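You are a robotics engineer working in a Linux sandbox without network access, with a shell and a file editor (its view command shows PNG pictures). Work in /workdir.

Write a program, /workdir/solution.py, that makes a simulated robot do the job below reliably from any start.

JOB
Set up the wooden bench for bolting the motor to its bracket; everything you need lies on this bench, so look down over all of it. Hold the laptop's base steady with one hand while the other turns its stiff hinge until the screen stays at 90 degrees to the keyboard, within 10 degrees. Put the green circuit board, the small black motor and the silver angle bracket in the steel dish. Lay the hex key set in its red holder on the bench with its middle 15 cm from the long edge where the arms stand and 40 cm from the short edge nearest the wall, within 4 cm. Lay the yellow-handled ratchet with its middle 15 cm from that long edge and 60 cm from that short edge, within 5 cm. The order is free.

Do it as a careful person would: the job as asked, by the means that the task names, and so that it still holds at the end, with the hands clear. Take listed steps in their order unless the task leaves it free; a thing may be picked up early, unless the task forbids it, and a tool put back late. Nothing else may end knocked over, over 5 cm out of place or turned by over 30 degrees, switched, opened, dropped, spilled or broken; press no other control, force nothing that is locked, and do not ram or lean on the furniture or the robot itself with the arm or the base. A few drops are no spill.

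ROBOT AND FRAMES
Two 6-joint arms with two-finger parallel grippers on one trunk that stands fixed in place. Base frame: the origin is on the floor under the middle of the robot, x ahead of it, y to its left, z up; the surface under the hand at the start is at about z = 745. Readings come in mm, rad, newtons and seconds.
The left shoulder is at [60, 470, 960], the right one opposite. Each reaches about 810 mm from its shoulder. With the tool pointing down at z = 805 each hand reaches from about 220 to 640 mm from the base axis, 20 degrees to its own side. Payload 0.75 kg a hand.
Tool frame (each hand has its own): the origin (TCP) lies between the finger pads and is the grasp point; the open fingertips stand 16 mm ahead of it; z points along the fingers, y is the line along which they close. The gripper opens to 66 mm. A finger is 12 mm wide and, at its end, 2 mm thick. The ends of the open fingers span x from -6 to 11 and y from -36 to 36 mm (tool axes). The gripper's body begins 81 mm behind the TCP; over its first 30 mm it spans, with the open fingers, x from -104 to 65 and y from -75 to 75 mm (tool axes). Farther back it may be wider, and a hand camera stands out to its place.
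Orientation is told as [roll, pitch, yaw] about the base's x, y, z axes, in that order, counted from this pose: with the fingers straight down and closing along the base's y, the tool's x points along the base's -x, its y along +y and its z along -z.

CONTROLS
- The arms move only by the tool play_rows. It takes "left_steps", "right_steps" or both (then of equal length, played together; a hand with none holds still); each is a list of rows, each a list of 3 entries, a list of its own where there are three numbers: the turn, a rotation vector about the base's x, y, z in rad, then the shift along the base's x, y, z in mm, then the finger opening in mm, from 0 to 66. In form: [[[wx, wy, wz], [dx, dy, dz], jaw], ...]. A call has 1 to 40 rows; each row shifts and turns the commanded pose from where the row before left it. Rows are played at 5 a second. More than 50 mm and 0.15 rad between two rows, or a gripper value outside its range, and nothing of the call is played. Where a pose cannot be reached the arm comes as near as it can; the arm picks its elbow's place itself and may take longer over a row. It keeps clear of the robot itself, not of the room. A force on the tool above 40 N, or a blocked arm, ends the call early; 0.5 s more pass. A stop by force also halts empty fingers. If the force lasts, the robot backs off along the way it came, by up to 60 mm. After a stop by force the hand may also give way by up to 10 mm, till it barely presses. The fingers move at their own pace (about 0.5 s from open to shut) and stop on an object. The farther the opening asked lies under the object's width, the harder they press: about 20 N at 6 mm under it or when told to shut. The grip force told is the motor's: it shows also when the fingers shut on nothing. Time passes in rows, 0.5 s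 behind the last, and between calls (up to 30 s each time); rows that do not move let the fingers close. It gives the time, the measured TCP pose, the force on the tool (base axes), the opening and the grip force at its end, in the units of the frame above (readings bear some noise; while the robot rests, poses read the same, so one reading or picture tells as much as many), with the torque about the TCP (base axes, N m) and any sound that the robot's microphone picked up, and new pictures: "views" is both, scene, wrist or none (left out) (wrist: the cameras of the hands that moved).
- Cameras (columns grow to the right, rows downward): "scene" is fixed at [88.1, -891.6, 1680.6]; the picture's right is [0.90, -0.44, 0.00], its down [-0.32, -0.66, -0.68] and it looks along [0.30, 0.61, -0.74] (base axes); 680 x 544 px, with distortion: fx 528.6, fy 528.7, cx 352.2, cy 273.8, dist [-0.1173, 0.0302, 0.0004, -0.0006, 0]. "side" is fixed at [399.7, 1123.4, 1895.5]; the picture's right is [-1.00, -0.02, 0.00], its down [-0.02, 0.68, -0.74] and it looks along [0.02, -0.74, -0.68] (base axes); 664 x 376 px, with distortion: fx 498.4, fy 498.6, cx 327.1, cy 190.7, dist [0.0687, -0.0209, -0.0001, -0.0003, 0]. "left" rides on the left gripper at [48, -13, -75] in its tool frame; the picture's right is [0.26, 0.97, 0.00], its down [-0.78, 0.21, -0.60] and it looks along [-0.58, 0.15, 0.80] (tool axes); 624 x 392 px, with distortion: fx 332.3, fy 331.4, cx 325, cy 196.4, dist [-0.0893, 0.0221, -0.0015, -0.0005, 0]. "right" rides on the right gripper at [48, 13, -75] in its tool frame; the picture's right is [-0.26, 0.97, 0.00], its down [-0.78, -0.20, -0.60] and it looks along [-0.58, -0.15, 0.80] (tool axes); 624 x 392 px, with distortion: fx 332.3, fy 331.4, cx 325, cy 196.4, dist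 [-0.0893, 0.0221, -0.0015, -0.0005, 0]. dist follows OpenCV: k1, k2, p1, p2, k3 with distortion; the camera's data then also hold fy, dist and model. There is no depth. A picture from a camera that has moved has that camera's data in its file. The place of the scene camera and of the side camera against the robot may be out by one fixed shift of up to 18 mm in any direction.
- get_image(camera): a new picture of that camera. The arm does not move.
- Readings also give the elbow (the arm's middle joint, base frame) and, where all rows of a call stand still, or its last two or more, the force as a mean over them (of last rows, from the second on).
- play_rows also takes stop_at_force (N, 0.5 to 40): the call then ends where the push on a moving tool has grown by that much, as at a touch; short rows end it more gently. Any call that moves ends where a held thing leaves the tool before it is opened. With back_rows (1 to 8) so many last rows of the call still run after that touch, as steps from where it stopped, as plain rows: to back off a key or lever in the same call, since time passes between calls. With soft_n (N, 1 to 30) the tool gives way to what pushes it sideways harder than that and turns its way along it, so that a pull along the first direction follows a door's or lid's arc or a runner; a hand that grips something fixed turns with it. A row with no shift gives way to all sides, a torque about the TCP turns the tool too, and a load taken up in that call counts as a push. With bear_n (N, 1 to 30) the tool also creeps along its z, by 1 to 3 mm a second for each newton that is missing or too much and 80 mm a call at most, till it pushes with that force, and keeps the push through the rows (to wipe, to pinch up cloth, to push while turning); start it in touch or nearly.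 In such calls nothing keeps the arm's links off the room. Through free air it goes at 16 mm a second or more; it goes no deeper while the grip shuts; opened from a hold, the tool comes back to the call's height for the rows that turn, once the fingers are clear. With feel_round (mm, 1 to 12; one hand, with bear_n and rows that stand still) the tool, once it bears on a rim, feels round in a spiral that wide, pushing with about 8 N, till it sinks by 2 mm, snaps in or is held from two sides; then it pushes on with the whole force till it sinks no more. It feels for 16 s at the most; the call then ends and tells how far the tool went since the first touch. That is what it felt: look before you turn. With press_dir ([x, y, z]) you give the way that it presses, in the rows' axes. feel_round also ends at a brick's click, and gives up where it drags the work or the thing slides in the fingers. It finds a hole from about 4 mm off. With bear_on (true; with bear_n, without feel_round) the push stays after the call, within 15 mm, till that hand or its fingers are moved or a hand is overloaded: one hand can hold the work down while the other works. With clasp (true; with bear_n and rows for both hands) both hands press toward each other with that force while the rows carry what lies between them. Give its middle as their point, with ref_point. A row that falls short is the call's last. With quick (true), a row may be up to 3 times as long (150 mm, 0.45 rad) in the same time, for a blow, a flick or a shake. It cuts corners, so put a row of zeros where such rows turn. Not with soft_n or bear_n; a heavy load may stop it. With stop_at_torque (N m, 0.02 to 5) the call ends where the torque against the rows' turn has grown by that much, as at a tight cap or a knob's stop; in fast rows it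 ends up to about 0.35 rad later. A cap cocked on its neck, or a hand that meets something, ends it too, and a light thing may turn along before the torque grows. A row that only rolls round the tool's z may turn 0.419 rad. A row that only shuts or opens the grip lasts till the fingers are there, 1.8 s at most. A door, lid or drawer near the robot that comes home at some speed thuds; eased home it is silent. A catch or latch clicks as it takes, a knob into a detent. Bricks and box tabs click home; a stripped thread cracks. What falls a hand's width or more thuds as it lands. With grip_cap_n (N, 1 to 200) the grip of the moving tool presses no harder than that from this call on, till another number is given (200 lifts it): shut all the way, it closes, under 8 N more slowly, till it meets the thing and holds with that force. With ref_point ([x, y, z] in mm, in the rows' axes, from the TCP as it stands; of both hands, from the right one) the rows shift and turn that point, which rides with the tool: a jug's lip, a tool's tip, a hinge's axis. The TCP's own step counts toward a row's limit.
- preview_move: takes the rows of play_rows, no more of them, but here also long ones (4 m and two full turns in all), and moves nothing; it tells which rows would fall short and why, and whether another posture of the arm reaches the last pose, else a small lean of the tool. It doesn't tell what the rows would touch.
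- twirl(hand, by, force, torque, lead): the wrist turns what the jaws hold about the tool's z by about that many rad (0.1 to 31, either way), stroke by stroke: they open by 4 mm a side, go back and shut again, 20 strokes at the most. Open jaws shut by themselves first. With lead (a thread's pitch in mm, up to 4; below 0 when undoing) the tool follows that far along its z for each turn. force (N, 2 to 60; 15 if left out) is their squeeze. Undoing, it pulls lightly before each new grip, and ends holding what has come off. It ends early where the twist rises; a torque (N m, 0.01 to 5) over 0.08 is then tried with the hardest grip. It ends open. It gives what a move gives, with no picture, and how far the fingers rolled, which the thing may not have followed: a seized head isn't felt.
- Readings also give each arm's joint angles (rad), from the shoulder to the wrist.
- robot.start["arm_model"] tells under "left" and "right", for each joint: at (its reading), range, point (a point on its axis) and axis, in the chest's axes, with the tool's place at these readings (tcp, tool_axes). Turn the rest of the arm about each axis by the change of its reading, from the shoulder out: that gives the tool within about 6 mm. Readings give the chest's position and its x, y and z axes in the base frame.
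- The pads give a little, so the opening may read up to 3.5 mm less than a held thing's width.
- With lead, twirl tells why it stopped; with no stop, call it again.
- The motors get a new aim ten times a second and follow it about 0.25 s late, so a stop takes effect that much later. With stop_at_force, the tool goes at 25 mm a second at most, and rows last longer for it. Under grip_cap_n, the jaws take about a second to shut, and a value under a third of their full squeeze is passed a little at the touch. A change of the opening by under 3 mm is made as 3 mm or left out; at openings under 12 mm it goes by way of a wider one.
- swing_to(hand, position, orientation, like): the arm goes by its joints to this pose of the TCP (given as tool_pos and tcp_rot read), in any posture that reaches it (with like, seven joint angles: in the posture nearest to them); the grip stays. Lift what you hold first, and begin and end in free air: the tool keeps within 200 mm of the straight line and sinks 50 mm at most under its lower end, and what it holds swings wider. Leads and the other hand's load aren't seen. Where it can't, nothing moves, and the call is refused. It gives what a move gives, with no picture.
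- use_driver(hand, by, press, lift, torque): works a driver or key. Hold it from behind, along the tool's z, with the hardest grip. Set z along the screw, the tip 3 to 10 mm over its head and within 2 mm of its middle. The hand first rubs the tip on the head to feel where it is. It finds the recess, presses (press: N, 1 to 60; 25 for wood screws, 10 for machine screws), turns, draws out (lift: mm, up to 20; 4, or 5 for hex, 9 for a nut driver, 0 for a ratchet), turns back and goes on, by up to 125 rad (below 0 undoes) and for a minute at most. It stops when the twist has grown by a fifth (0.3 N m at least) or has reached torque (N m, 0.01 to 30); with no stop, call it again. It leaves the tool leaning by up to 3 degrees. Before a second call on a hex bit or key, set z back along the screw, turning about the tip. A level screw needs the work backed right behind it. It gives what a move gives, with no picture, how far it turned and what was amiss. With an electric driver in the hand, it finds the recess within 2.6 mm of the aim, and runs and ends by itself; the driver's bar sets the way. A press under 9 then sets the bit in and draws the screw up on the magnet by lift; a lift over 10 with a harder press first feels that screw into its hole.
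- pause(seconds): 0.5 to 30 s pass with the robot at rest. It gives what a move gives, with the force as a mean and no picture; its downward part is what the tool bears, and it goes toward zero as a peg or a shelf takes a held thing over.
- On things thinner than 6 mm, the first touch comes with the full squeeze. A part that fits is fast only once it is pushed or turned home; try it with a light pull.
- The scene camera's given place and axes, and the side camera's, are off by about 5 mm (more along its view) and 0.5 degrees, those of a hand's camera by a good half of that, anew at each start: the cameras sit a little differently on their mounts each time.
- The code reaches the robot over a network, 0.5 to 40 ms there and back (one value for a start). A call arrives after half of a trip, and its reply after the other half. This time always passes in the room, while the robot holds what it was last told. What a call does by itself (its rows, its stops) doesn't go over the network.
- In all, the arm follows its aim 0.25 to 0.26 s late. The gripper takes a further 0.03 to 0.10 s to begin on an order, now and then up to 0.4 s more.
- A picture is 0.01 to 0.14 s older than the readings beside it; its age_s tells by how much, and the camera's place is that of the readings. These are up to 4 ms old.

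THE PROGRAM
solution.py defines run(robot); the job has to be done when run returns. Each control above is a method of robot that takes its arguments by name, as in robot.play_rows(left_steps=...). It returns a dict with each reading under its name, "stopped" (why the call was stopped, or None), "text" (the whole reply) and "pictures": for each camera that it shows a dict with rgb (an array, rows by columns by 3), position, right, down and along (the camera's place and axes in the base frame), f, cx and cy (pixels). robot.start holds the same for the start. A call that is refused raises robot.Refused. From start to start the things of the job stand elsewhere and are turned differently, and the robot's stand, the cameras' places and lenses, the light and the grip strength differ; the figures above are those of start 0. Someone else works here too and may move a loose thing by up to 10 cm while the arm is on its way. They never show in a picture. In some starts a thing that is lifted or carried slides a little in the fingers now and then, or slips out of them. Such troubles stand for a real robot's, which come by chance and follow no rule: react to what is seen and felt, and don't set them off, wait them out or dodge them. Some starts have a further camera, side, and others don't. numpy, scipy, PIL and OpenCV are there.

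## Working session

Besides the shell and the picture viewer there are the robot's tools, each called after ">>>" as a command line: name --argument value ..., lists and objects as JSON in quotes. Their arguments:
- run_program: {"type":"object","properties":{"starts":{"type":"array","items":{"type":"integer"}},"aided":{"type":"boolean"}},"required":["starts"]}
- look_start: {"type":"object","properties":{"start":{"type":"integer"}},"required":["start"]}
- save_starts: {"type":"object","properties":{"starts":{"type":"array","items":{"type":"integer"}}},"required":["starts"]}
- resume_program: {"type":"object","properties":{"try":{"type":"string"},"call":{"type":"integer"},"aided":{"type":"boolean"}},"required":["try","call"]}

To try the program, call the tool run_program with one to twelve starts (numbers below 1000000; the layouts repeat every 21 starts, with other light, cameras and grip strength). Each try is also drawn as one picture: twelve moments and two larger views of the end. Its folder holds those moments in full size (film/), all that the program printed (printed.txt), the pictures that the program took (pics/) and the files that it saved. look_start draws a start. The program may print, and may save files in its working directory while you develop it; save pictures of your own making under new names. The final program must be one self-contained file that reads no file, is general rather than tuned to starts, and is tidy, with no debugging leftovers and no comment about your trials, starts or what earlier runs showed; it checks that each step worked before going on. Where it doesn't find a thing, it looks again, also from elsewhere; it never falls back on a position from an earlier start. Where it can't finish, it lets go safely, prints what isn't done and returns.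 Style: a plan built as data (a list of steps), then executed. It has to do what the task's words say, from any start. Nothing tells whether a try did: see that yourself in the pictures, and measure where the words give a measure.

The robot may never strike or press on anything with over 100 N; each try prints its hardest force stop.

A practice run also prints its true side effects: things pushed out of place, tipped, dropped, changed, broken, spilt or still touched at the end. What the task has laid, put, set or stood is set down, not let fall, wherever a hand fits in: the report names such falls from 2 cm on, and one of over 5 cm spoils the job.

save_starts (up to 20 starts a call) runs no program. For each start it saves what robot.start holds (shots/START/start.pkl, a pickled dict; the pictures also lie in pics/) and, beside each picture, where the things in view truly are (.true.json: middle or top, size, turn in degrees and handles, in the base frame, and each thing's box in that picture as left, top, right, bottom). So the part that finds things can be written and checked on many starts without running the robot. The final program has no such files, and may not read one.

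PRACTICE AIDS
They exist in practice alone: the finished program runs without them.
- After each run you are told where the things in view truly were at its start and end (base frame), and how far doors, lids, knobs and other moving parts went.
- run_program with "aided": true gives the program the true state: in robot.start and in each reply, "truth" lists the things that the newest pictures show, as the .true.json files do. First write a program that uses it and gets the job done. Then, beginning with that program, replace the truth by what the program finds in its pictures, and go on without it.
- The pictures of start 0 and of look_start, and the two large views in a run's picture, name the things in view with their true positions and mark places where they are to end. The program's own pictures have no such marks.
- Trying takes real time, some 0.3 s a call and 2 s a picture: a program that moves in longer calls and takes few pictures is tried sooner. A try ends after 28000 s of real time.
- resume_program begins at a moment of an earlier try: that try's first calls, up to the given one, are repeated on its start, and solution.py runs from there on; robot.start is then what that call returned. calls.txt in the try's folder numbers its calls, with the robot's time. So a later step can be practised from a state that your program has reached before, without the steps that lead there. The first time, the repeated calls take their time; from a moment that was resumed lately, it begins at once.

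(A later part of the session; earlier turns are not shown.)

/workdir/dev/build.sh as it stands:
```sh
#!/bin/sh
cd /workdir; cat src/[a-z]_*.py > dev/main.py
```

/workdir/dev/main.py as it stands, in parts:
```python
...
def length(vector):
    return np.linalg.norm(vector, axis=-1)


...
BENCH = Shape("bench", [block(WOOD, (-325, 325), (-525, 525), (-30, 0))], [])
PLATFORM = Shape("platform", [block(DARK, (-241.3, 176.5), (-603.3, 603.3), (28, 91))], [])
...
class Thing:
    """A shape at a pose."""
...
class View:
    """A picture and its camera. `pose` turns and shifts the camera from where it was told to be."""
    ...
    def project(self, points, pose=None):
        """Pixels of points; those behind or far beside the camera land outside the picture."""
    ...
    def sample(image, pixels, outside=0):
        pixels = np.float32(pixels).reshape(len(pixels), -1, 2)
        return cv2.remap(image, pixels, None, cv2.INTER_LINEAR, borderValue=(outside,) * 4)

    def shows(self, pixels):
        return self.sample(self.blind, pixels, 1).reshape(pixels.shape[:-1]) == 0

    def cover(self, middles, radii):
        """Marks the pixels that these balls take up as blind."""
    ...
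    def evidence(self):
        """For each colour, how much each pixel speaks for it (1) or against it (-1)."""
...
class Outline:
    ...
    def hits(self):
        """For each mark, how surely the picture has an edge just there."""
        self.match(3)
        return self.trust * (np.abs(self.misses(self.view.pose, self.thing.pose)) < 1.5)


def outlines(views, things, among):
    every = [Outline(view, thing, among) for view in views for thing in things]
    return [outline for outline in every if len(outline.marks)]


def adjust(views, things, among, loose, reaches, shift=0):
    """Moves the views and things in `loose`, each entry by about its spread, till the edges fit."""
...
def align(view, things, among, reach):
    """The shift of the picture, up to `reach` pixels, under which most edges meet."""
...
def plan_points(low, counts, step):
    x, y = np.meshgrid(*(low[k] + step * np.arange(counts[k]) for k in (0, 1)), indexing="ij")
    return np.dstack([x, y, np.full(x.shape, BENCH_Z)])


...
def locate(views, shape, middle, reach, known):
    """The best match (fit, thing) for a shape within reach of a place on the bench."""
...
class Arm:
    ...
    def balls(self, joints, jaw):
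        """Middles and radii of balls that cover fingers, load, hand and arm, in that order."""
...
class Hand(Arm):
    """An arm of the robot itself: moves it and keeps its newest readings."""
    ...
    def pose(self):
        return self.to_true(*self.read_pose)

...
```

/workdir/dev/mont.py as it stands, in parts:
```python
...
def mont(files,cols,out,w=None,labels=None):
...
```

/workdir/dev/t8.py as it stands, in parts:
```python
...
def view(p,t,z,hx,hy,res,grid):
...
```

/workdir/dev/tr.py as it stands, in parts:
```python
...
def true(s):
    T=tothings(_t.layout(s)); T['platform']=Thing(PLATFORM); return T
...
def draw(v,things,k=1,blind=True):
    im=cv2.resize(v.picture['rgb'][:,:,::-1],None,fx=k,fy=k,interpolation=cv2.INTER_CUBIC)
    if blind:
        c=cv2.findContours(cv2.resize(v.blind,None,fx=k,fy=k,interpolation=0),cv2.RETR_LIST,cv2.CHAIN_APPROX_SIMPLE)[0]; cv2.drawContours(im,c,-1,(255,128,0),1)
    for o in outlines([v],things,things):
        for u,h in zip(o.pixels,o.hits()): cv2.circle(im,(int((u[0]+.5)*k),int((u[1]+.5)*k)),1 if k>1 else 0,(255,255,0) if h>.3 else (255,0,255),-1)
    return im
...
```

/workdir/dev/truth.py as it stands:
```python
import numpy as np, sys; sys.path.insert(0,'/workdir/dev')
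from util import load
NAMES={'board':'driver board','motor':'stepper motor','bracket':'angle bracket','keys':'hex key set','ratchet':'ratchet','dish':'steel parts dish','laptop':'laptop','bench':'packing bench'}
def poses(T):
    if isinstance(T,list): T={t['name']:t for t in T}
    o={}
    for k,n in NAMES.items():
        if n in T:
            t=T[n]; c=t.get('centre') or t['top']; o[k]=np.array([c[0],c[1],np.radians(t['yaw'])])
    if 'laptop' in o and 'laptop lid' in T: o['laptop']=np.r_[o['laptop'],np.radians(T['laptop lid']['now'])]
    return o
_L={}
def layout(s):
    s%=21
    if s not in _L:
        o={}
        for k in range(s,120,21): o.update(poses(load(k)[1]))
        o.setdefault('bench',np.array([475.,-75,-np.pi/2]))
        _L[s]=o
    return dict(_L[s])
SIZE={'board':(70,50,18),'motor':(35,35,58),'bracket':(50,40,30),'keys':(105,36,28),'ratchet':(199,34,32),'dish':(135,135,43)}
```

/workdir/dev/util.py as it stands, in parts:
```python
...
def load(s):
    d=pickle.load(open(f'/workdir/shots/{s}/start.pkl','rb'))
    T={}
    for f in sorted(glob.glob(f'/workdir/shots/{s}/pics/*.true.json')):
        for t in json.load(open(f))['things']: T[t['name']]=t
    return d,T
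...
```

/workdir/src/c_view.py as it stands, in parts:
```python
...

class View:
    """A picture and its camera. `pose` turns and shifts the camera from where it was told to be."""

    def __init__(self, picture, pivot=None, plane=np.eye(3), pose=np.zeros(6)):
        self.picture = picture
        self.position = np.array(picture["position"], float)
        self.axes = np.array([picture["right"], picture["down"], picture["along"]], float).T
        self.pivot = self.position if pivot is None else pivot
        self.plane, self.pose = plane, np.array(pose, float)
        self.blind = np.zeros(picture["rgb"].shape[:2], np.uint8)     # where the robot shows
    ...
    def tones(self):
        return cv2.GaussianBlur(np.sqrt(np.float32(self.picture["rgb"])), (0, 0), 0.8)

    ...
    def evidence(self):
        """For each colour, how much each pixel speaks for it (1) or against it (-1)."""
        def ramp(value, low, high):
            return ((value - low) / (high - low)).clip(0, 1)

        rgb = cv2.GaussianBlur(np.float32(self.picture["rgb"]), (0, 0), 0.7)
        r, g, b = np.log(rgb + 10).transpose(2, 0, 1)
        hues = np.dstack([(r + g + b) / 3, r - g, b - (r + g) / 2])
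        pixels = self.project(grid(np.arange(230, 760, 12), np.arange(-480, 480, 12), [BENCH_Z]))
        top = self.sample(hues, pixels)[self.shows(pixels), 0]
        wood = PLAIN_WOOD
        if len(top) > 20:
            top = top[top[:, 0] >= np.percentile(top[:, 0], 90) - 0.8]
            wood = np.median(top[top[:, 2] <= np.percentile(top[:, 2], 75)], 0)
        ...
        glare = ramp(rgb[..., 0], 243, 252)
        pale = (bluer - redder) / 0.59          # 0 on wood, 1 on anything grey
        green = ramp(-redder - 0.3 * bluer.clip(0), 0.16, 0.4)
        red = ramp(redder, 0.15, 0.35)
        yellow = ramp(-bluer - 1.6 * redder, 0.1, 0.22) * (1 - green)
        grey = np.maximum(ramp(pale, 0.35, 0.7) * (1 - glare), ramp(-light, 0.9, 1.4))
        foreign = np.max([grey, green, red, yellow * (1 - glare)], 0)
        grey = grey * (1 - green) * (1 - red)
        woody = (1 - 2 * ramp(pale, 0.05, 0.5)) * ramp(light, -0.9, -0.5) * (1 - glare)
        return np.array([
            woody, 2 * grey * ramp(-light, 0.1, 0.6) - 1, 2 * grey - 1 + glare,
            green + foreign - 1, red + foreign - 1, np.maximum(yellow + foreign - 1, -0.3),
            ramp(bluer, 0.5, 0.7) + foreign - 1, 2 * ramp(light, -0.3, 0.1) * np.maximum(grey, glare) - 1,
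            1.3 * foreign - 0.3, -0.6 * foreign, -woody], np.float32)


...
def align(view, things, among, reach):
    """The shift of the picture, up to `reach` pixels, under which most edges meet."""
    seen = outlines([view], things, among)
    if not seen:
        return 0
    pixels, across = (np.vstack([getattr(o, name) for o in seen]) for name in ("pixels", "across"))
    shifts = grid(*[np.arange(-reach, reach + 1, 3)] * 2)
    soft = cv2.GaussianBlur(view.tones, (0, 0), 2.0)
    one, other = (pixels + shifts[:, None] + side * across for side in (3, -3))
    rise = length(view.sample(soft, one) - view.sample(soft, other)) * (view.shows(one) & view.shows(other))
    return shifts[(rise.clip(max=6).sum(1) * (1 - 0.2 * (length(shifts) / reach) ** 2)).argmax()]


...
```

View /workdir/start0/pics/000_scene.png

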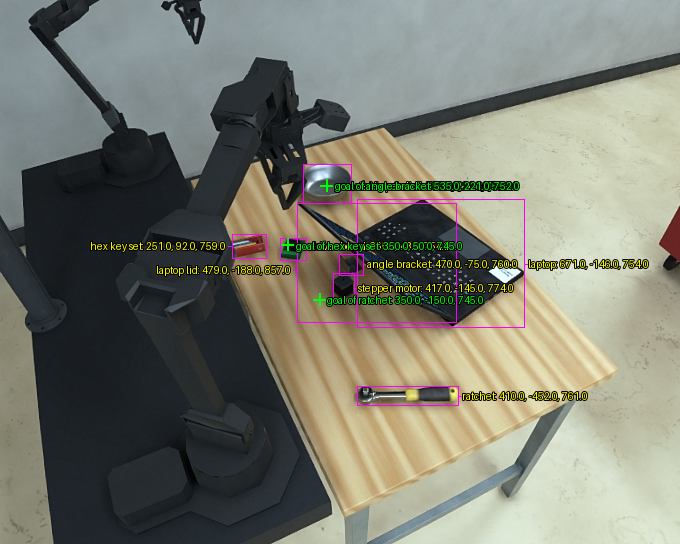

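```bash
cd /workdir; cat dev/exp1.py; cat dev/util.py dev/mont.py; sed -i 's/np.array(\[475.,-75,-np.pi\/2\])/np.array([475.,-125,-np.pi\/2])/' dev/truth.py; cd dev; python -c "
from tr import *
for s in range(21):
    T=true(s); print(s,' '.join(f'{k[:3]}({t.pose[0]:.0f},{t.pose[1]:.0f},{np.degrees(t.pose[3]):.0f})' for k,t in T.items() if k!='platform'), f'lid {np.degrees(T[\"laptop\"].pose[4]):.0f}')
"
```

```text
from truth import *; from main import *; import pickle
np.set_printoptions(precision=1,suppress=True,linewidth=200)
def which(robot):
    T=poses(robot.start['truth'])
    return min(range(21),key=lambda s:sum(length(layout(s)[k][:2]-T[k][:2]) for k in T if k in layout(s)))
def run(robot):
    P=layout(which(robot)); rd=dict(robot.start); H=[Hand(robot,'left',rd),Hand(robot,'right',rd)]
    so=[PLATFORM]+[solid((-a/2,-b/2,0),(a/2,b/2,c),*frame(P[n])) for n,(a,b,c) in SIZE.items()]
    lap=P['laptop']; allso=so+[BENCH_TOP,base_solid(lap),lid_solid(lap,lap[3])]
    oth=lambda h:[o for o in H if o is not h][0]
    env=lambda h:allso+oth(h).as_solids(oth(h).joints,oth(h).width)
    def st(tag,h):
        print(tag,h.side,rd['time'],'pos',h.pose[0],'F',h.reading('force'),'otherF',oth(h).reading('force'),oth(h).pose[0],'lap',[(t['centre'],t.get('now'),t.get('yaw'),t.get('tilt')) for t in rd.get('truth',[]) if t['name'] in('laptop','laptop lid')])
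    for h in H: h.travel(h.parked,env(h)); print(h.joints,h.parked)
    robot.get_image(camera='scene'); robot.get_image(camera='side')
    h,pos,rot,p,spot,pr,face=plan_lid(H,lap,so)
    h.jaw=p.jaw=SHUT
    h.go(pos+50*UP,rot,env(h)); h.settle(pos+50*UP,rot); h.rest(views='both'); st('above',h)
    h.line(pos+10*UP,rot); st('near',h)
    print(h.rest(8,bear_n=10,press_dir=[0,0,-1],bear_on=True,views='both')); print(rd['text'][:1500]); st('pressed',h); print(pos)
    angs=np.r_[lap[3]+.16,np.linspace(lap[3],rad(90),9)]
    pp,_=lid_contact(p,lap,angs,spot,pr,1)
    p.go(pp[0],pr,env(p)); p.settle(pp[0],pr); p.rest(views='both'); st('behind',p)
    for a,x in zip(angs[1:],pp[1:]):
        p.line(x,pr,step=6,views='scene'); st('push %.0f'%np.degrees(a),p); print('   off',p.pose[0]-x)
    p.line(lid_contact(p,lap,np.array([rad(100)]),spot,pr,1)[0][0],pr,views='both'); st('back',p)
    robot.pause(seconds=3); p.rest(views='scene'); st('later',p)
    h.line(pos+50*UP,rot,views='scene'); st('up',h)
import cv2,json,glob,pickle,numpy as np
def load(s):
    d=pickle.load(open(f'/workdir/shots/{s}/start.pkl','rb'))
    T={}
    for f in sorted(glob.glob(f'/workdir/shots/{s}/pics/*.true.json')):
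        for t in json.load(open(f))['things']: T[t['name']]=t
    return d,T
def loadpic(png):
    p=json.load(open(png[:-4]+'.json'))
    p={k:(np.array(v,float) if isinstance(v,list) else v) for k,v in p.items()}
    p['rgb']=cv2.imread(png)[:,:,::-1].copy()
    return p
def proj(p,X):
    X=np.asarray(X,float)-p['position']
    z=X@p['along']; x=X@p['right']/z; y=X@p['down']/z
    k1,k2,p1,p2,k3=p['dist']; r=x*x+y*y; c=1+k1*r+k2*r*r+k3*r**3
    xd=x*c+2*p1*x*y+p2*(r+2*x*x); yd=y*c+p1*(r+2*y*y)+2*p2*x*y
    return np.stack([p['f']*xd+p['cx'],p['fy']*yd+p['cy']],-1)
def ortho(p,z=745,x0=50,x1=1000,y0=-800,y1=800,res=2.):
    # image: up = +x, left = +y
    xs=np.arange(x1,x0,-res); ys=np.arange(y1,y0,-res)
    X=np.stack(list(np.meshgrid(xs,ys,indexing='ij'))+[np.full((len(xs),len(ys)),z)],-1)
    uv=proj(p,X).astype(np.float32)
    return cv2.remap(p['rgb'],uv[...,0],uv[...,1],cv2.INTER_CUBIC)
import cv2,sys,numpy as np
def mont(files,cols,out,w=None,labels=None):
    ims=[cv2.imread(f) if isinstance(f,str) else f for f in files]
    w=w or ims[0].shape[1]
    h=int(ims[0].shape[0]*w/ims[0].shape[1])
    ims=[cv2.resize(i,(w,h),interpolation=cv2.INTER_AREA) for i in ims]
    for k,i in enumerate(ims):
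        l=labels[k] if labels else (files[k][-28:] if isinstance(files[k],str) else str(k))
        cv2.putText(i,l,(3,12),0,0.4,(0,255,255),1)
    while len(ims)%cols: ims.append(np.zeros_like(ims[0]))
    cv2.imwrite(out,np.vstack([np.hstack(ims[r:r+cols]) for r in range(0,len(ims),cols)]))
if __name__=='__main__':
    mont(sys.argv[4:],int(sys.argv[2]),sys.argv[1],int(sys.argv[3]))
0 boa(365,43,-126) mot(417,-145,14) bra(470,-75,93) key(251,92,-9) rat(410,-452,154) dis(535,221,-14) lap(671,-146,-78) ben(525,-75,0) lid 130
1 boa(367,38,-120) mot(276,-322,-157) bra(263,-99,-153) key(362,302,55) rat(356,-417,74) dis(566,217,-175) lap(671,-120,-124) ben(525,-125,0) lid 130
2 boa(357,-182,80) mot(450,-321,113) bra(505,-254,92) key(343,40,-52) rat(325,-471,165) dis(553,153,111) lap(715,-204,-94) ben(575,-225,0) lid 130
3 boa(402,41,-158) mot(459,-267,68) bra(450,-91,-25) key(274,43,-154) rat(475,-532,-70) dis(391,235,-157) lap(695,-172,-8) ben(525,-125,0) lid 130
4 boa(370,81,-39) mot(375,-264,-124) bra(390,-163,70) key(230,274,-74) rat(391,-413,38) dis(548,253,147) lap(669,-113,-8) ben(525,-75,0) lid 130
5 boa(384,286,-28) mot(422,36,-77) bra(381,-30,102) key(260,225,54) rat(501,-353,103) dis(513,389,-92) lap(665,128,-10) ben(525,25,0) lid 130
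6 boa(288,7,90) mot(331,-82,-132) bra(358,11,2) key(265,230,175) rat(394,-325,65) dis(481,279,2) lap(606,-140,-90) ben(525,-75,0) lid 130
7 boa(252,-52,36) mot(364,-269,93) bra(393,-179,128) key(290,147,-101) rat(435,-386,151) dis(538,217,-126) lap(630,-130,-90) ben(525,-125,0) lid 130
8 boa(418,-27,92) mot(479,-345,59) bra(354,-226,48) key(289,110,111) rat(299,-422,-56) dis(430,197,-10) lap(702,-234,-93) ben(525,-175,0) lid 130
9 boa(293,289,-25) mot(270,-109,-16) bra(225,86,166) key(286,430,-97) rat(488,-273,3) dis(461,428,164) lap(647,103,-8) ben(475,75,0) lid 130
10 boa(223,-11,-136) mot(225,-223,-35) bra(360,-81,-163) key(254,214,-17) rat(281,-356,-36) dis(461,178,-89) lap(606,-92,-174) ben(475,-125,0) lid 130
11 boa(310,-30,-83) mot(385,-174,-113) bra(395,-84,-139) key(317,124,-109) rat(306,-402,-30) dis(418,280,-170) lap(612,-245,-87) ben(475,-125,0) lid 130
12 boa(297,40,-2) mot(214,-81,-6) bra(399,-101,-116) key(313,181,111) rat(257,-375,-109) dis(484,144,-123) lap(668,-111,-4) ben(475,-25,0) lid 130
13 boa(380,-45,-33) mot(425,-254,-109) bra(371,-160,53) key(296,308,-52) rat(406,-389,172) dis(497,333,29) lap(670,-123,-180) ben(525,-75,0) lid 130
14 boa(374,-22,-23) mot(362,-281,150) bra(277,-66,-110) key(241,354,70) rat(348,-497,82) dis(466,281,49) lap(647,-150,164) ben(475,-75,0) lid 130
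15 boa(490,-123,-77) mot(343,-184,-77) bra(375,-18,22) key(228,27,-76) rat(406,-514,38) dis(592,113,-5) lap(687,-221,-91) ben(525,-175,0) lid 130
16 boa(356,105,-30) mot(286,-231,8) bra(252,11,-10) key(252,293,-114) rat(438,-414,121) dis(441,320,70) lap(634,-66,-8) ben(475,-25,0) lid 130
17 boa(392,201,29) mot(435,-22,-93) bra(486,110,-6) key(234,104,-174) rat(629,-133,-45) dis(329,390,-120) lap(641,296,-130) ben(566,177,45) lid 130
18 boa(368,-15,27) mot(313,-101,20) bra(382,-103,-53) key(289,177,-91) rat(320,-318,5) dis(443,271,-123) lap(646,-160,-82) ben(475,-125,0) lid 130
19 boa(255,-15,-142) mot(288,-230,-68) bra(455,2,9) key(247,189,111) rat(340,-420,-98) dis(436,175,72) lap(630,-130,-90) ben(525,-125,0) lid 130
20 boa(345,40,-51) mot(223,-161,-87) bra(309,-174,141) key(294,307,-5) rat(390,-429,33) dis(455,218,115) lap(668,-114,-72) ben(475,-125,0) lid 130
```

```bash
cd /workdir; python - <<'E'
import json,glob
print(open(glob.glob('shots/0/pics/*scene*.true.json')[0]).read()[:3000])
E
cat runs/011_start4/printed.txt | head -40; cat runs/011_start4/calls.txt | head -20
```

```text
{"time_s": 0.0, "things": [{"name": "laptop", "centre": [671.0, -146.0, 754.0], "size": [357.0, 250.0, 19.0], "yaw": -78.0, "tilt": 0, "foot_top_z": [745.0, 764.0], "box": [357, 199, 524, 327]}, {"name": "laptop lid", "centre": [479.0, -188.0, 857.0], "handles": [[404.0, -204.0, 947.0]], "moves": "turns", "axis": [0.21, -0.98, 0.0], "pivot": [555.0, -171.0, 768.0], "now": 130.3, "shut_open": [0.0, 135.0], "box": [297, 203, 456, 322]}, {"name": "driver board", "centre": [365.0, 43.0, 754.0], "size": [70.0, 50.0, 18.0], "yaw": -126.0, "tilt": 0, "foot_top_z": [745.0, 763.0], "box": [280, 238, 306, 260]}, {"name": "steel parts dish", "centre": [535.0, 221.0, 767.0], "size": [144.0, 140.0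, 43.0], "yaw": -14.0, "tilt": 0, "foot_top_z": [745.0, 788.0], "box": [303, 164, 351, 203]}, {"name": "stepper motor", "centre": [417.0, -145.0, 774.0], "size": [35.0, 35.0, 58.0], "yaw": 14.0, "tilt": 0, "foot_top_z": [745.0, 803.0], "box": [333, 273, 354, 300]}, {"name": "angle bracket", "centre": [470.0, -75.0, 760.0], "size": [50.0, 40.0, 30.0], "yaw": 93.0, "tilt": 0, "foot_top_z": [745.0, 775.0], "box": [339, 254, 363, 275]}, {"name": "hex key set", "centre": [251.0, 92.0, 759.0], "size": [105.0, 36.0, 28.0], "yaw": -9.0, "tilt": 0, "foot_top_z": [745.0, 773.0], "box": [232, 234, 266, 258]}, {"name": "packing bench", "top": [525.0, -75.0, 745.0], "size": [1000.0, 600.0], "yaw": -90.0}, {"name": "ratchet", "centre": [410.0, -452.0, 761.0], "size": [199.0, 34.0, 32.0], "yaw": 154.0, "tilt": 0, "foot_top_z": [745.0, 777.0], "handles": [[458.0, -475.0, 757.0]], "box": [357, 386, 458, 405]}]}
[ 1.6 -0.5  2.  -0.   1.6  0. ] [ 1.6 -0.6  2.   0.   1.6  0. ]
[ 1.6 -0.5  2.   0.   1.7 -0. ] [ 1.6 -0.6  2.   0.   1.6  0. ]
above left 18.1 pos [554.7   1.5 822.9] F [ 12.8 -12.5  -1.5] otherF [0.  5.8 3.3] [  49.9 -276.8 1069.6] lap [([669.0, -113.0, 754.0], None, -8.0, 0), ([641.0, -308.0, 857.0], 130.3, None, None)]
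near left 19.4 pos [557.7  -2.4 805.9] F [ 0.7 -1.2  4.7] otherF [0.  6.8 2.2] [  49.9 -276.8 1069.6] lap [([669.0, -113.0, 754.0], None, -8.0, 0), ([641.0, -308.0, 857.0], 130.3, None, None)]
None
time: 21.5
left_tool_pos: [559.2, -3.2, 784.5]
left_tcp_rot: [-0.002, -0.702, -0.758]
left_force: [-12.6, 10.6, 14.4]
left_mean force: [-2.69, 3.39, 7.28]
left_still pressing with: 10
left_torque: [0.31, 0.27, -0.02]
left_grip_width: 0.0
left_grip_force: 20.1
left_joint angles: [0.759, 1.026, 0.0, 0.983, 0.003, 0.433, -0.003]
left_elbow: [268.8, 272.0, 1064.2]
right_tool_pos: [49.9, -276.9, 1069.5]
right_tcp_rot: [0.01, 0.012, 1.615]
right_force: [0.2, 5.9, 1.8]
right_mean force: [0.35, 5.83, 2.25]
right_torque: [-0.08, 0.04, -0.03]
right_grip_width: 65.9
right_grip_force: 0.2
right_joint angles: [1.614, -0.541, 0.0, 2.042, 0.01, 1.655, -0.002]
right_elbow: [63.8, -572.9, 1248.0]
left joints allow a turn about the tool's z of: [2.967, -2.967]
chest position: [-0.2, 0.0, 959.9]
chest axes: [[1.0, 0.0, 0.0002], [0.0, 1.0, -0.0001], [-0.0002, 0.0001, 1.0]]
pressed left 21.5 pos [559.2  -3.2 784.5] F [-12.6  10.6  14.4] otherF [0.2 5.9 1.8] [  49.9 -276.9 1069.5] lap [([669.0, -113.0, 754.0], None, -8.0, 0), ([641.0, -308.0, 857.0], 130.3, None, None)]
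[555.5  -0.4 778.6]
behind right 34.1 pos [ 576.7 -400.4  898.7] F [-9.8  3.3 -1.5] otherF [-11.1  10.6  13. ] [560.6  -4.8 784.3] lap [([669.0, -113.0, 754.0], None, -8.0, 0), ([641.0, -308.0, 857.0], 130.7, None, None)]
push 130 right 36.2 pos [ 581.1 -379.   918.7] F [ 0.8 -1.3 -7.7] otherF [-9.3  9.  13.5] [560.7  -4.9 784.3] lap [([669.0, -113.0, 754.0], None, -8.0, 0), ([641.0, -309.0, 857.0], 130.8, None, None)]
   off [ 0.3 -1.3 -8.9]
push 125 right 38.0 pos [ 585.5 -370.7  933.5] F [ 24.7 -10.7 -11.5] otherF [-11.5  10.8  14.1] [560.8  -4.9 784.3] lap [([669.0, -113.0, 754.0], None, -8.0, 0), ([641.0, -305.0, 860.0], 128.5, None, None)]
   off [ 2.7 -7.3 -5.9]
push 120 right 39.7 pos [ 587.5 -349.2  949.8] F [ 26.   -8.7 -10.8] otherF [-11.1  10.7  14.1] [560.8  -5.  784.5] lap [([669.0, -113.0, 754.0], None, -8.0, 0), ([643.0, -293.0, 868.0], 121.3, None, None)]
   off [ 2.6 -1.1 -0. ]
push 115 right 41.3 pos [ 586.9 -333.1  959.7] F [ 13.4  -6.6 -10.4] otherF [-10.7   9.6  13.5] [560.9  -5.1 784.5] lap [([669.0, -113.0, 754.0], None, -8.0, 0), ([644.0, -284.0, 873.0], 116.3, None, None)]
   off [-0.3 -1.1  0.8]
push 110 right 42.8 pos [ 589.5 -314.3  968.3] F [-2.5 -5.9 -9.8] otherF [-9.4  7.8 13.9] [561.   -5.1 784.5] lap [([669.0, -113.0, 754.0], None, -8.0, 0), ([646.0, -274.0, 878.0], 110.8, None, None)]
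1 4.4 s play_rows
2 8.0 s play_rows
3 8.0 s get_image
4 8.0 s get_image
5 13.3 s play_rows
6 14.4 s play_rows
7 15.4 s play_rows
8 16.4 s play_rows
9 17.3 s play_rows
10 18.1 s play_rows
11 19.4 s play_rows
12 21.5 s play_rows
13 29.6 s play_rows
14 30.6 s play_rows
15 31.5 s play_rows
16 32.4 s play_rows
17 33.3 s play_rows
18 34.1 s play_rows
19 36.2 s play_rows
20 38.0 s play_rows
```

```bash
cd /workdir; sh dev/build.sh; export OMP_NUM_THREADS=1 OPENBLAS_NUM_THREADS=1; python - <<'E'
import sys; sys.path.insert(0,'dev')
from tr import *
import truth as _t
for f in sorted(glob.glob('runs/013_*/log.pkl')):
    L=pickle.load(open(f,'rb')); T=_t.layout(L[0]['layout']); seen=set()
    for l in L:
        for k,p in _t.poses(l['truth']).items():
            d=length(p[:2]-T[k][:2])
            if d>5 and k not in seen: seen.add(k); print(f[9:-8],k,'moved',round(d),'at',l['tag'],l['cam'],[x['tag'] for x in L])
L=pickle.load(open('runs/013_start113/log.pkl','rb'))
ims=[l['pic']['rgb'][:,:,::-1].copy() for l in L if l['tag']=='park']
L=pickle.load(open('runs/013_start0/log.pkl','rb'))
ims+=[l['pic']['rgb'][:,:,::-1].copy() for l in L if 'dish' in l['tag']]
mont(ims,2,'dev/m.png',680)
E
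```

```text
start1 dish moved 30 at hover dish left ['start', 'start', 'park', 'park', 'look board', 'hover board', 'look keys', 'hover keys', 'look dish', 'hover dish', 'look bracket', 'hover bracket', 'look motor', 'hover motor', 'look ratchet', 'hover ratchet']
start17 board moved 62 at hover board left ['start', 'start', 'park', 'park', 'look board', 'hover board', 'look bracket', 'hover bracket', 'look keys', 'hover keys', 'look dish', 'hover dish', 'look motor', 'hover motor', 'look ratchet', 'hover ratchet']
```

View /workdir/dev/m.png

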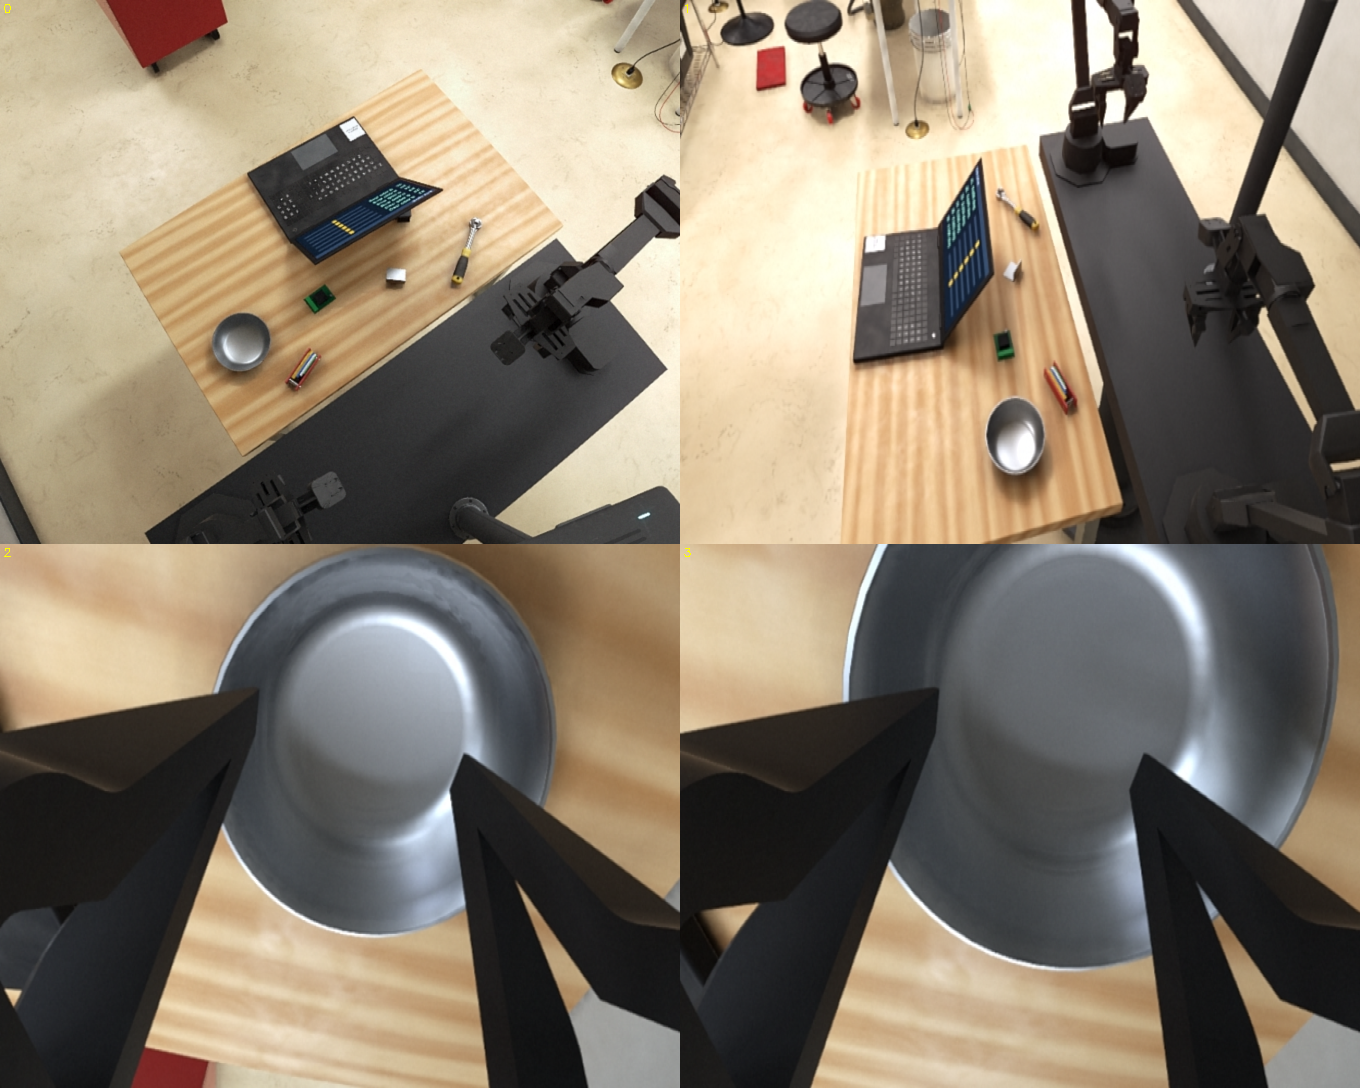

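```bash
cd /workdir; cat > dev/v8.py <<'E'
from tr import *
import time
def startviews(s,cams):
    d,_=load(s); H=[Hand(None,x,d) for x in('left','right')]; V=[]
    for c in cams:
        v=View(d['pictures'][c])
        for h in H: v.cover(*h.balls(h.joints,h.width))
        known=[Thing(PLATFORM)]; adjust([v],known,known,{v:[.006]*3+[9]*3},(8,6,4,3),align(v,known,known,15)); V.append(v)
    return V
if __name__=='__main__':
  bad={}
  for s in range(int(sys.argv[1]),int(sys.argv[2])):
    V=startviews(s,('scene','side')); T=true(s)
    for tag,views in(('scene',V[:1]),('both',V)):
        known=[Thing(PLATFORM)]
        f,t=locate(views,BENCH,(540,0),(200,350),known); known.append(t)
        adjust(views,[t],known,{t:[10,10,0,.1,0]},(7,5,4,3))
        d=t.pose-T['bench'].pose; h=np.hstack([o.hits() for o in outlines(views,[t],known)]).mean()
        if length(d[:2])>14 or abs(d[3])>.03: bad.setdefault(tag,[]).append(f'{s}:{length(d[:2]):.0f}/{np.degrees(d[3]):.0f}/h{h:.2f}')
  print(bad)
E
export OMP_NUM_THREADS=1 OPENBLAS_NUM_THREADS=1; time (python dev/v8.py 0 60 & python dev/v8.py 60 120; wait)
```

```text
{'scene': ['8:485/-0/h0.57', '20:206/-45/h0.16', '52:485/10/h0.23', '53:267/-61/h0.09'], 'both': ['8:242/-46/h0.18', '28:14/0/h0.47']}
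{'scene': ['63:14/-1/h0.37', '84:35/-1/h0.42', '90:18/0/h0.50', '111:29/-1/h0.58', '119:197/-30/h0.06'], 'both': ['112:17/0/h0.50', '113:224/-34/h0.18']}
real	3m1.011s
user	5m50.943s
sys	0m2.468s
```

```bash
cd /workdir; export OMP_NUM_THREADS=1 OPENBLAS_NUM_THREADS=1; python - <<'E'
import sys; sys.path.insert(0,'dev')
from v8 import *
ims=[]
for s in (8,20,52,53,119,84):
    v=startviews(s,('scene',))[0]
    P=plan_points(np.array([100,-900]),(230,450),4.); px=v.project(P)
    rgb=v.sample(v.picture['rgb'],px)[:,:,::-1]; w=v.sample(v.evidence[WOOD],px)*v.shows(px)
    b=np.log(np.float32(rgb)+10); hp=cv2.GaussianBlur(b,(0,0),1)-cv2.GaussianBlur(b,(0,0),4); g=cv2.GaussianBlur(np.abs(hp[...,0]-hp[...,2]),(0,0),4)
    ims+=[rgb.copy(),cv2.cvtColor(np.uint8(127+127*w),8),cv2.cvtColor(np.uint8((g*9000).clip(0,255)),8)]
mont(ims,3,'dev/m.png',450)
E
```

```text
(no output)
```

View /workdir/dev/m.png

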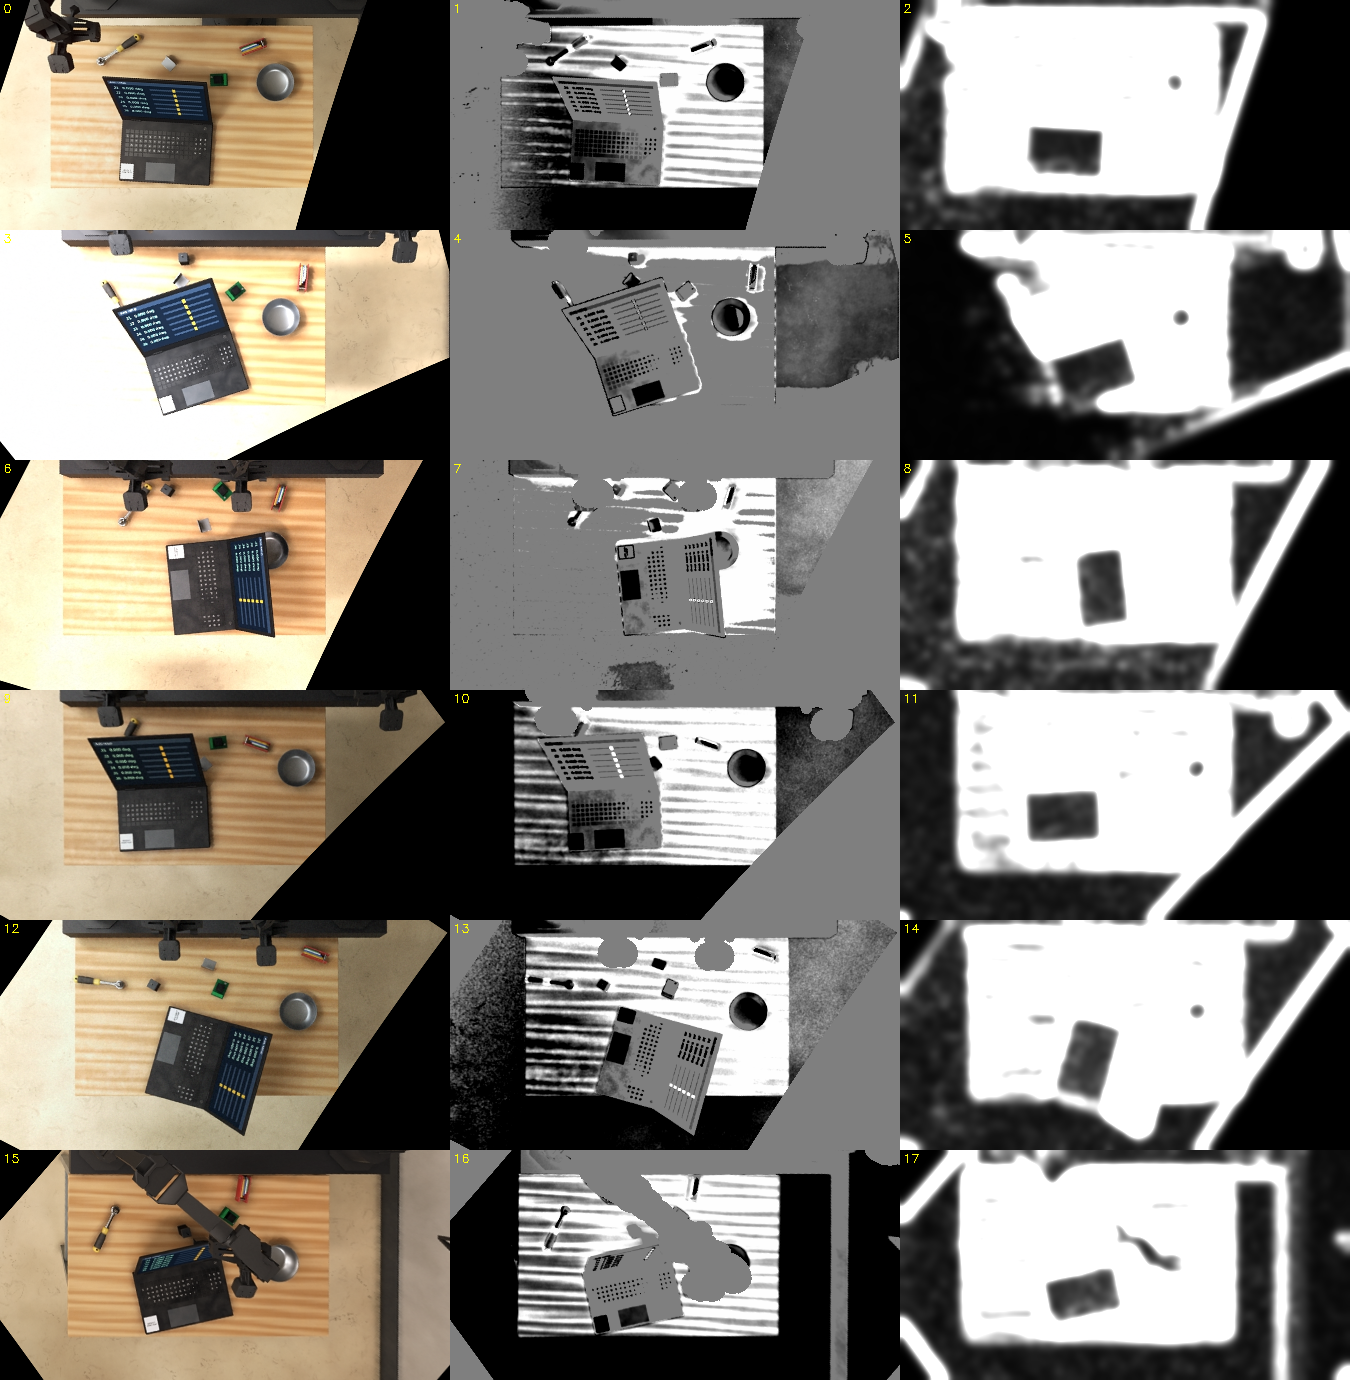

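```bash
cd /workdir; export OMP_NUM_THREADS=1 OPENBLAS_NUM_THREADS=1; python - <<'E'
import re
p='src/c_view.py'; s=open(p).read()
s=s.replace("""        woody = (1 - 2 * ramp(pale, 0.05, 0.5)) * ramp(light, -0.9, -0.5) * (1 - glare)
""","""        grain = blur(np.abs(blur(b - r, 1.2) - blur(b - r, 5)), 4)
        woody = (0.4 * (1 - 2 * ramp(pale, 0.05, 0.5)) * (1 - glare)
                 + (2 * ramp(cv2.erode(grain, np.ones((9, 9))), 0.005, 0.014) - 1) * ramp(-rgb[..., 2], -250, -235))
        woody = woody * ramp(light, -0.9, -0.5)
""")
s=s.replace("""class View:
""","""def blur(image, sigma):
    return cv2.GaussianBlur(np.float32(image), (0, 0), sigma)


class View:
""",1)
s=s.replace('cv2.GaussianBlur(np.sqrt(np.float32(self.picture["rgb"])), (0, 0), 0.8)','blur(np.sqrt(np.float32(self.picture["rgb"])), 0.8)')
s=s.replace('cv2.GaussianBlur(np.float32(self.picture["rgb"]), (0, 0), 0.7)','blur(self.picture["rgb"], 0.7)')
s=s.replace('cv2.GaussianBlur(view.tones, (0, 0), 2.0)','blur(view.tones, 2.0)')
open(p,'w').write(s)
E
sh dev/build.sh; time (python dev/v8.py 0 60 & python dev/v8.py 60 120; wait)
```

```text
{'scene': ['60:16/0/h0.18', '73:16/0/h0.45', '74:23/0/h0.16', '77:20/-0/h0.45', '84:40/0/h0.47', '93:24/-1/h0.12', '96:20/0/h0.30', '98:21/0/h0.31', '102:18/0/h0.44', '104:23/0/h0.33', '114:15/-0/h0.56', '116:17/0/h0.59'], 'both': ['75:15/0/h0.45', '104:18/0/h0.30', '116:17/0/h0.52']}
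{'scene': ['3:25/-4/h0.21', '7:9/2/h0.29', '9:14/0/h0.54', '12:32/0/h0.29', '14:19/-0/h0.48', '20:16/-0/h0.43', '27:22/-0/h0.22', '32:15/-0/h0.51', '35:15/-0/h0.41', '37:20/0/h0.53', '39:21/-0/h0.27', '41:17/-0/h0.52', '51:20/0/h0.50', '52:20/-0/h0.44', '53:16/0/h0.50', '54:15/-0/h0.59', '56:15/-0/h0.51', '58:15/-0/h0.46'], 'both': ['20:16/0/h0.37', '37:17/-0/h0.48', '40:16/0/h0.43', '41:16/-0/h0.31', '42:21/0/h0.34', '56:16/-0/h0.51']}
real	3m6.808s
user	6m2.417s
sys	0m2.174s
```

```bash
cd /workdir; export OMP_NUM_THREADS=1 OPENBLAS_NUM_THREADS=1; cat > dev/v9.py <<'E'
from v8 import *
ims=[]
for s in map(int,sys.argv[2:]):
    views=startviews(s,sys.argv[1].split(',')); T=true(s); known=[Thing(PLATFORM)]
    f,t=locate(views,BENCH,(540,0),(200,350),known); known.append(t); d0=t.pose-T['bench'].pose
    adjust(views,[t],known,{t:[10,10,0,.1,0]},(7,5,4,3)); d1=t.pose-T['bench'].pose
    ims.append(draw(views[0],known))
    t2=Thing(BENCH,T['bench'].pose); adjust(views,[t2],[known[0],t2],{t2:[10,10,0,.1,0]},(5,4,3)); d2=t2.pose-T['bench'].pose
    print(s,d0[:2],d1[:2],d2[:2],np.degrees([d0[3],d1[3],d2[3]]))
mont(ims[:6],3,'dev/m.png',600)
E
python dev/v9.py scene 84 12 3 74 93 27 104 39 51 37 116 20
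```

```text
84 [  8.4 -39.6] [ -3.2 -39.4] [-3.5  4. ] [0.  0.3 0.3]
12 [29. 16.] [31.9 -0.9] [-0.1 -2. ] [1.1 0.2 0.2]
3 [-21.  -7.] [-23.3  -8.3] [ 0.1 -0.7] [-4.  -4.3  0.1]
74 [22.4 21.8] [ 3.2 22.9] [2.3 1.1] [0.  0.2 0.2]
93 [17.  22.2] [ 7.4 22.3] [0.8 0.7] [ 0.  -0.7  0.1]
27 [21.6 15. ] [12.9 17.8] [-0.1 -1.7] [ 0.  -0.2 -0.1]
104 [23.6 18.2] [22.9 -1.7] [ 0.6 -2.2] [0.  0.3 0.1]
39 [23.6 15.8] [21.3 -0.7] [-1.3 -0.9] [ 0.  -0.1 -0.1]
51 [23.6 20.4] [19.8  1.5] [0.4 1.1] [0.  0.1 0.3]
37 [23.6 20.8] [20.1  0.2] [-0.1 -0.2] [0.  0.  0.1]
116 [17.  5.] [15.5  7.1] [-0.5  7. ] [0. 0. 0.]
20 [17.  11.6] [15.5 -1.6] [-1.9 -1.7] [ 0.  -0.1 -0.2]
```

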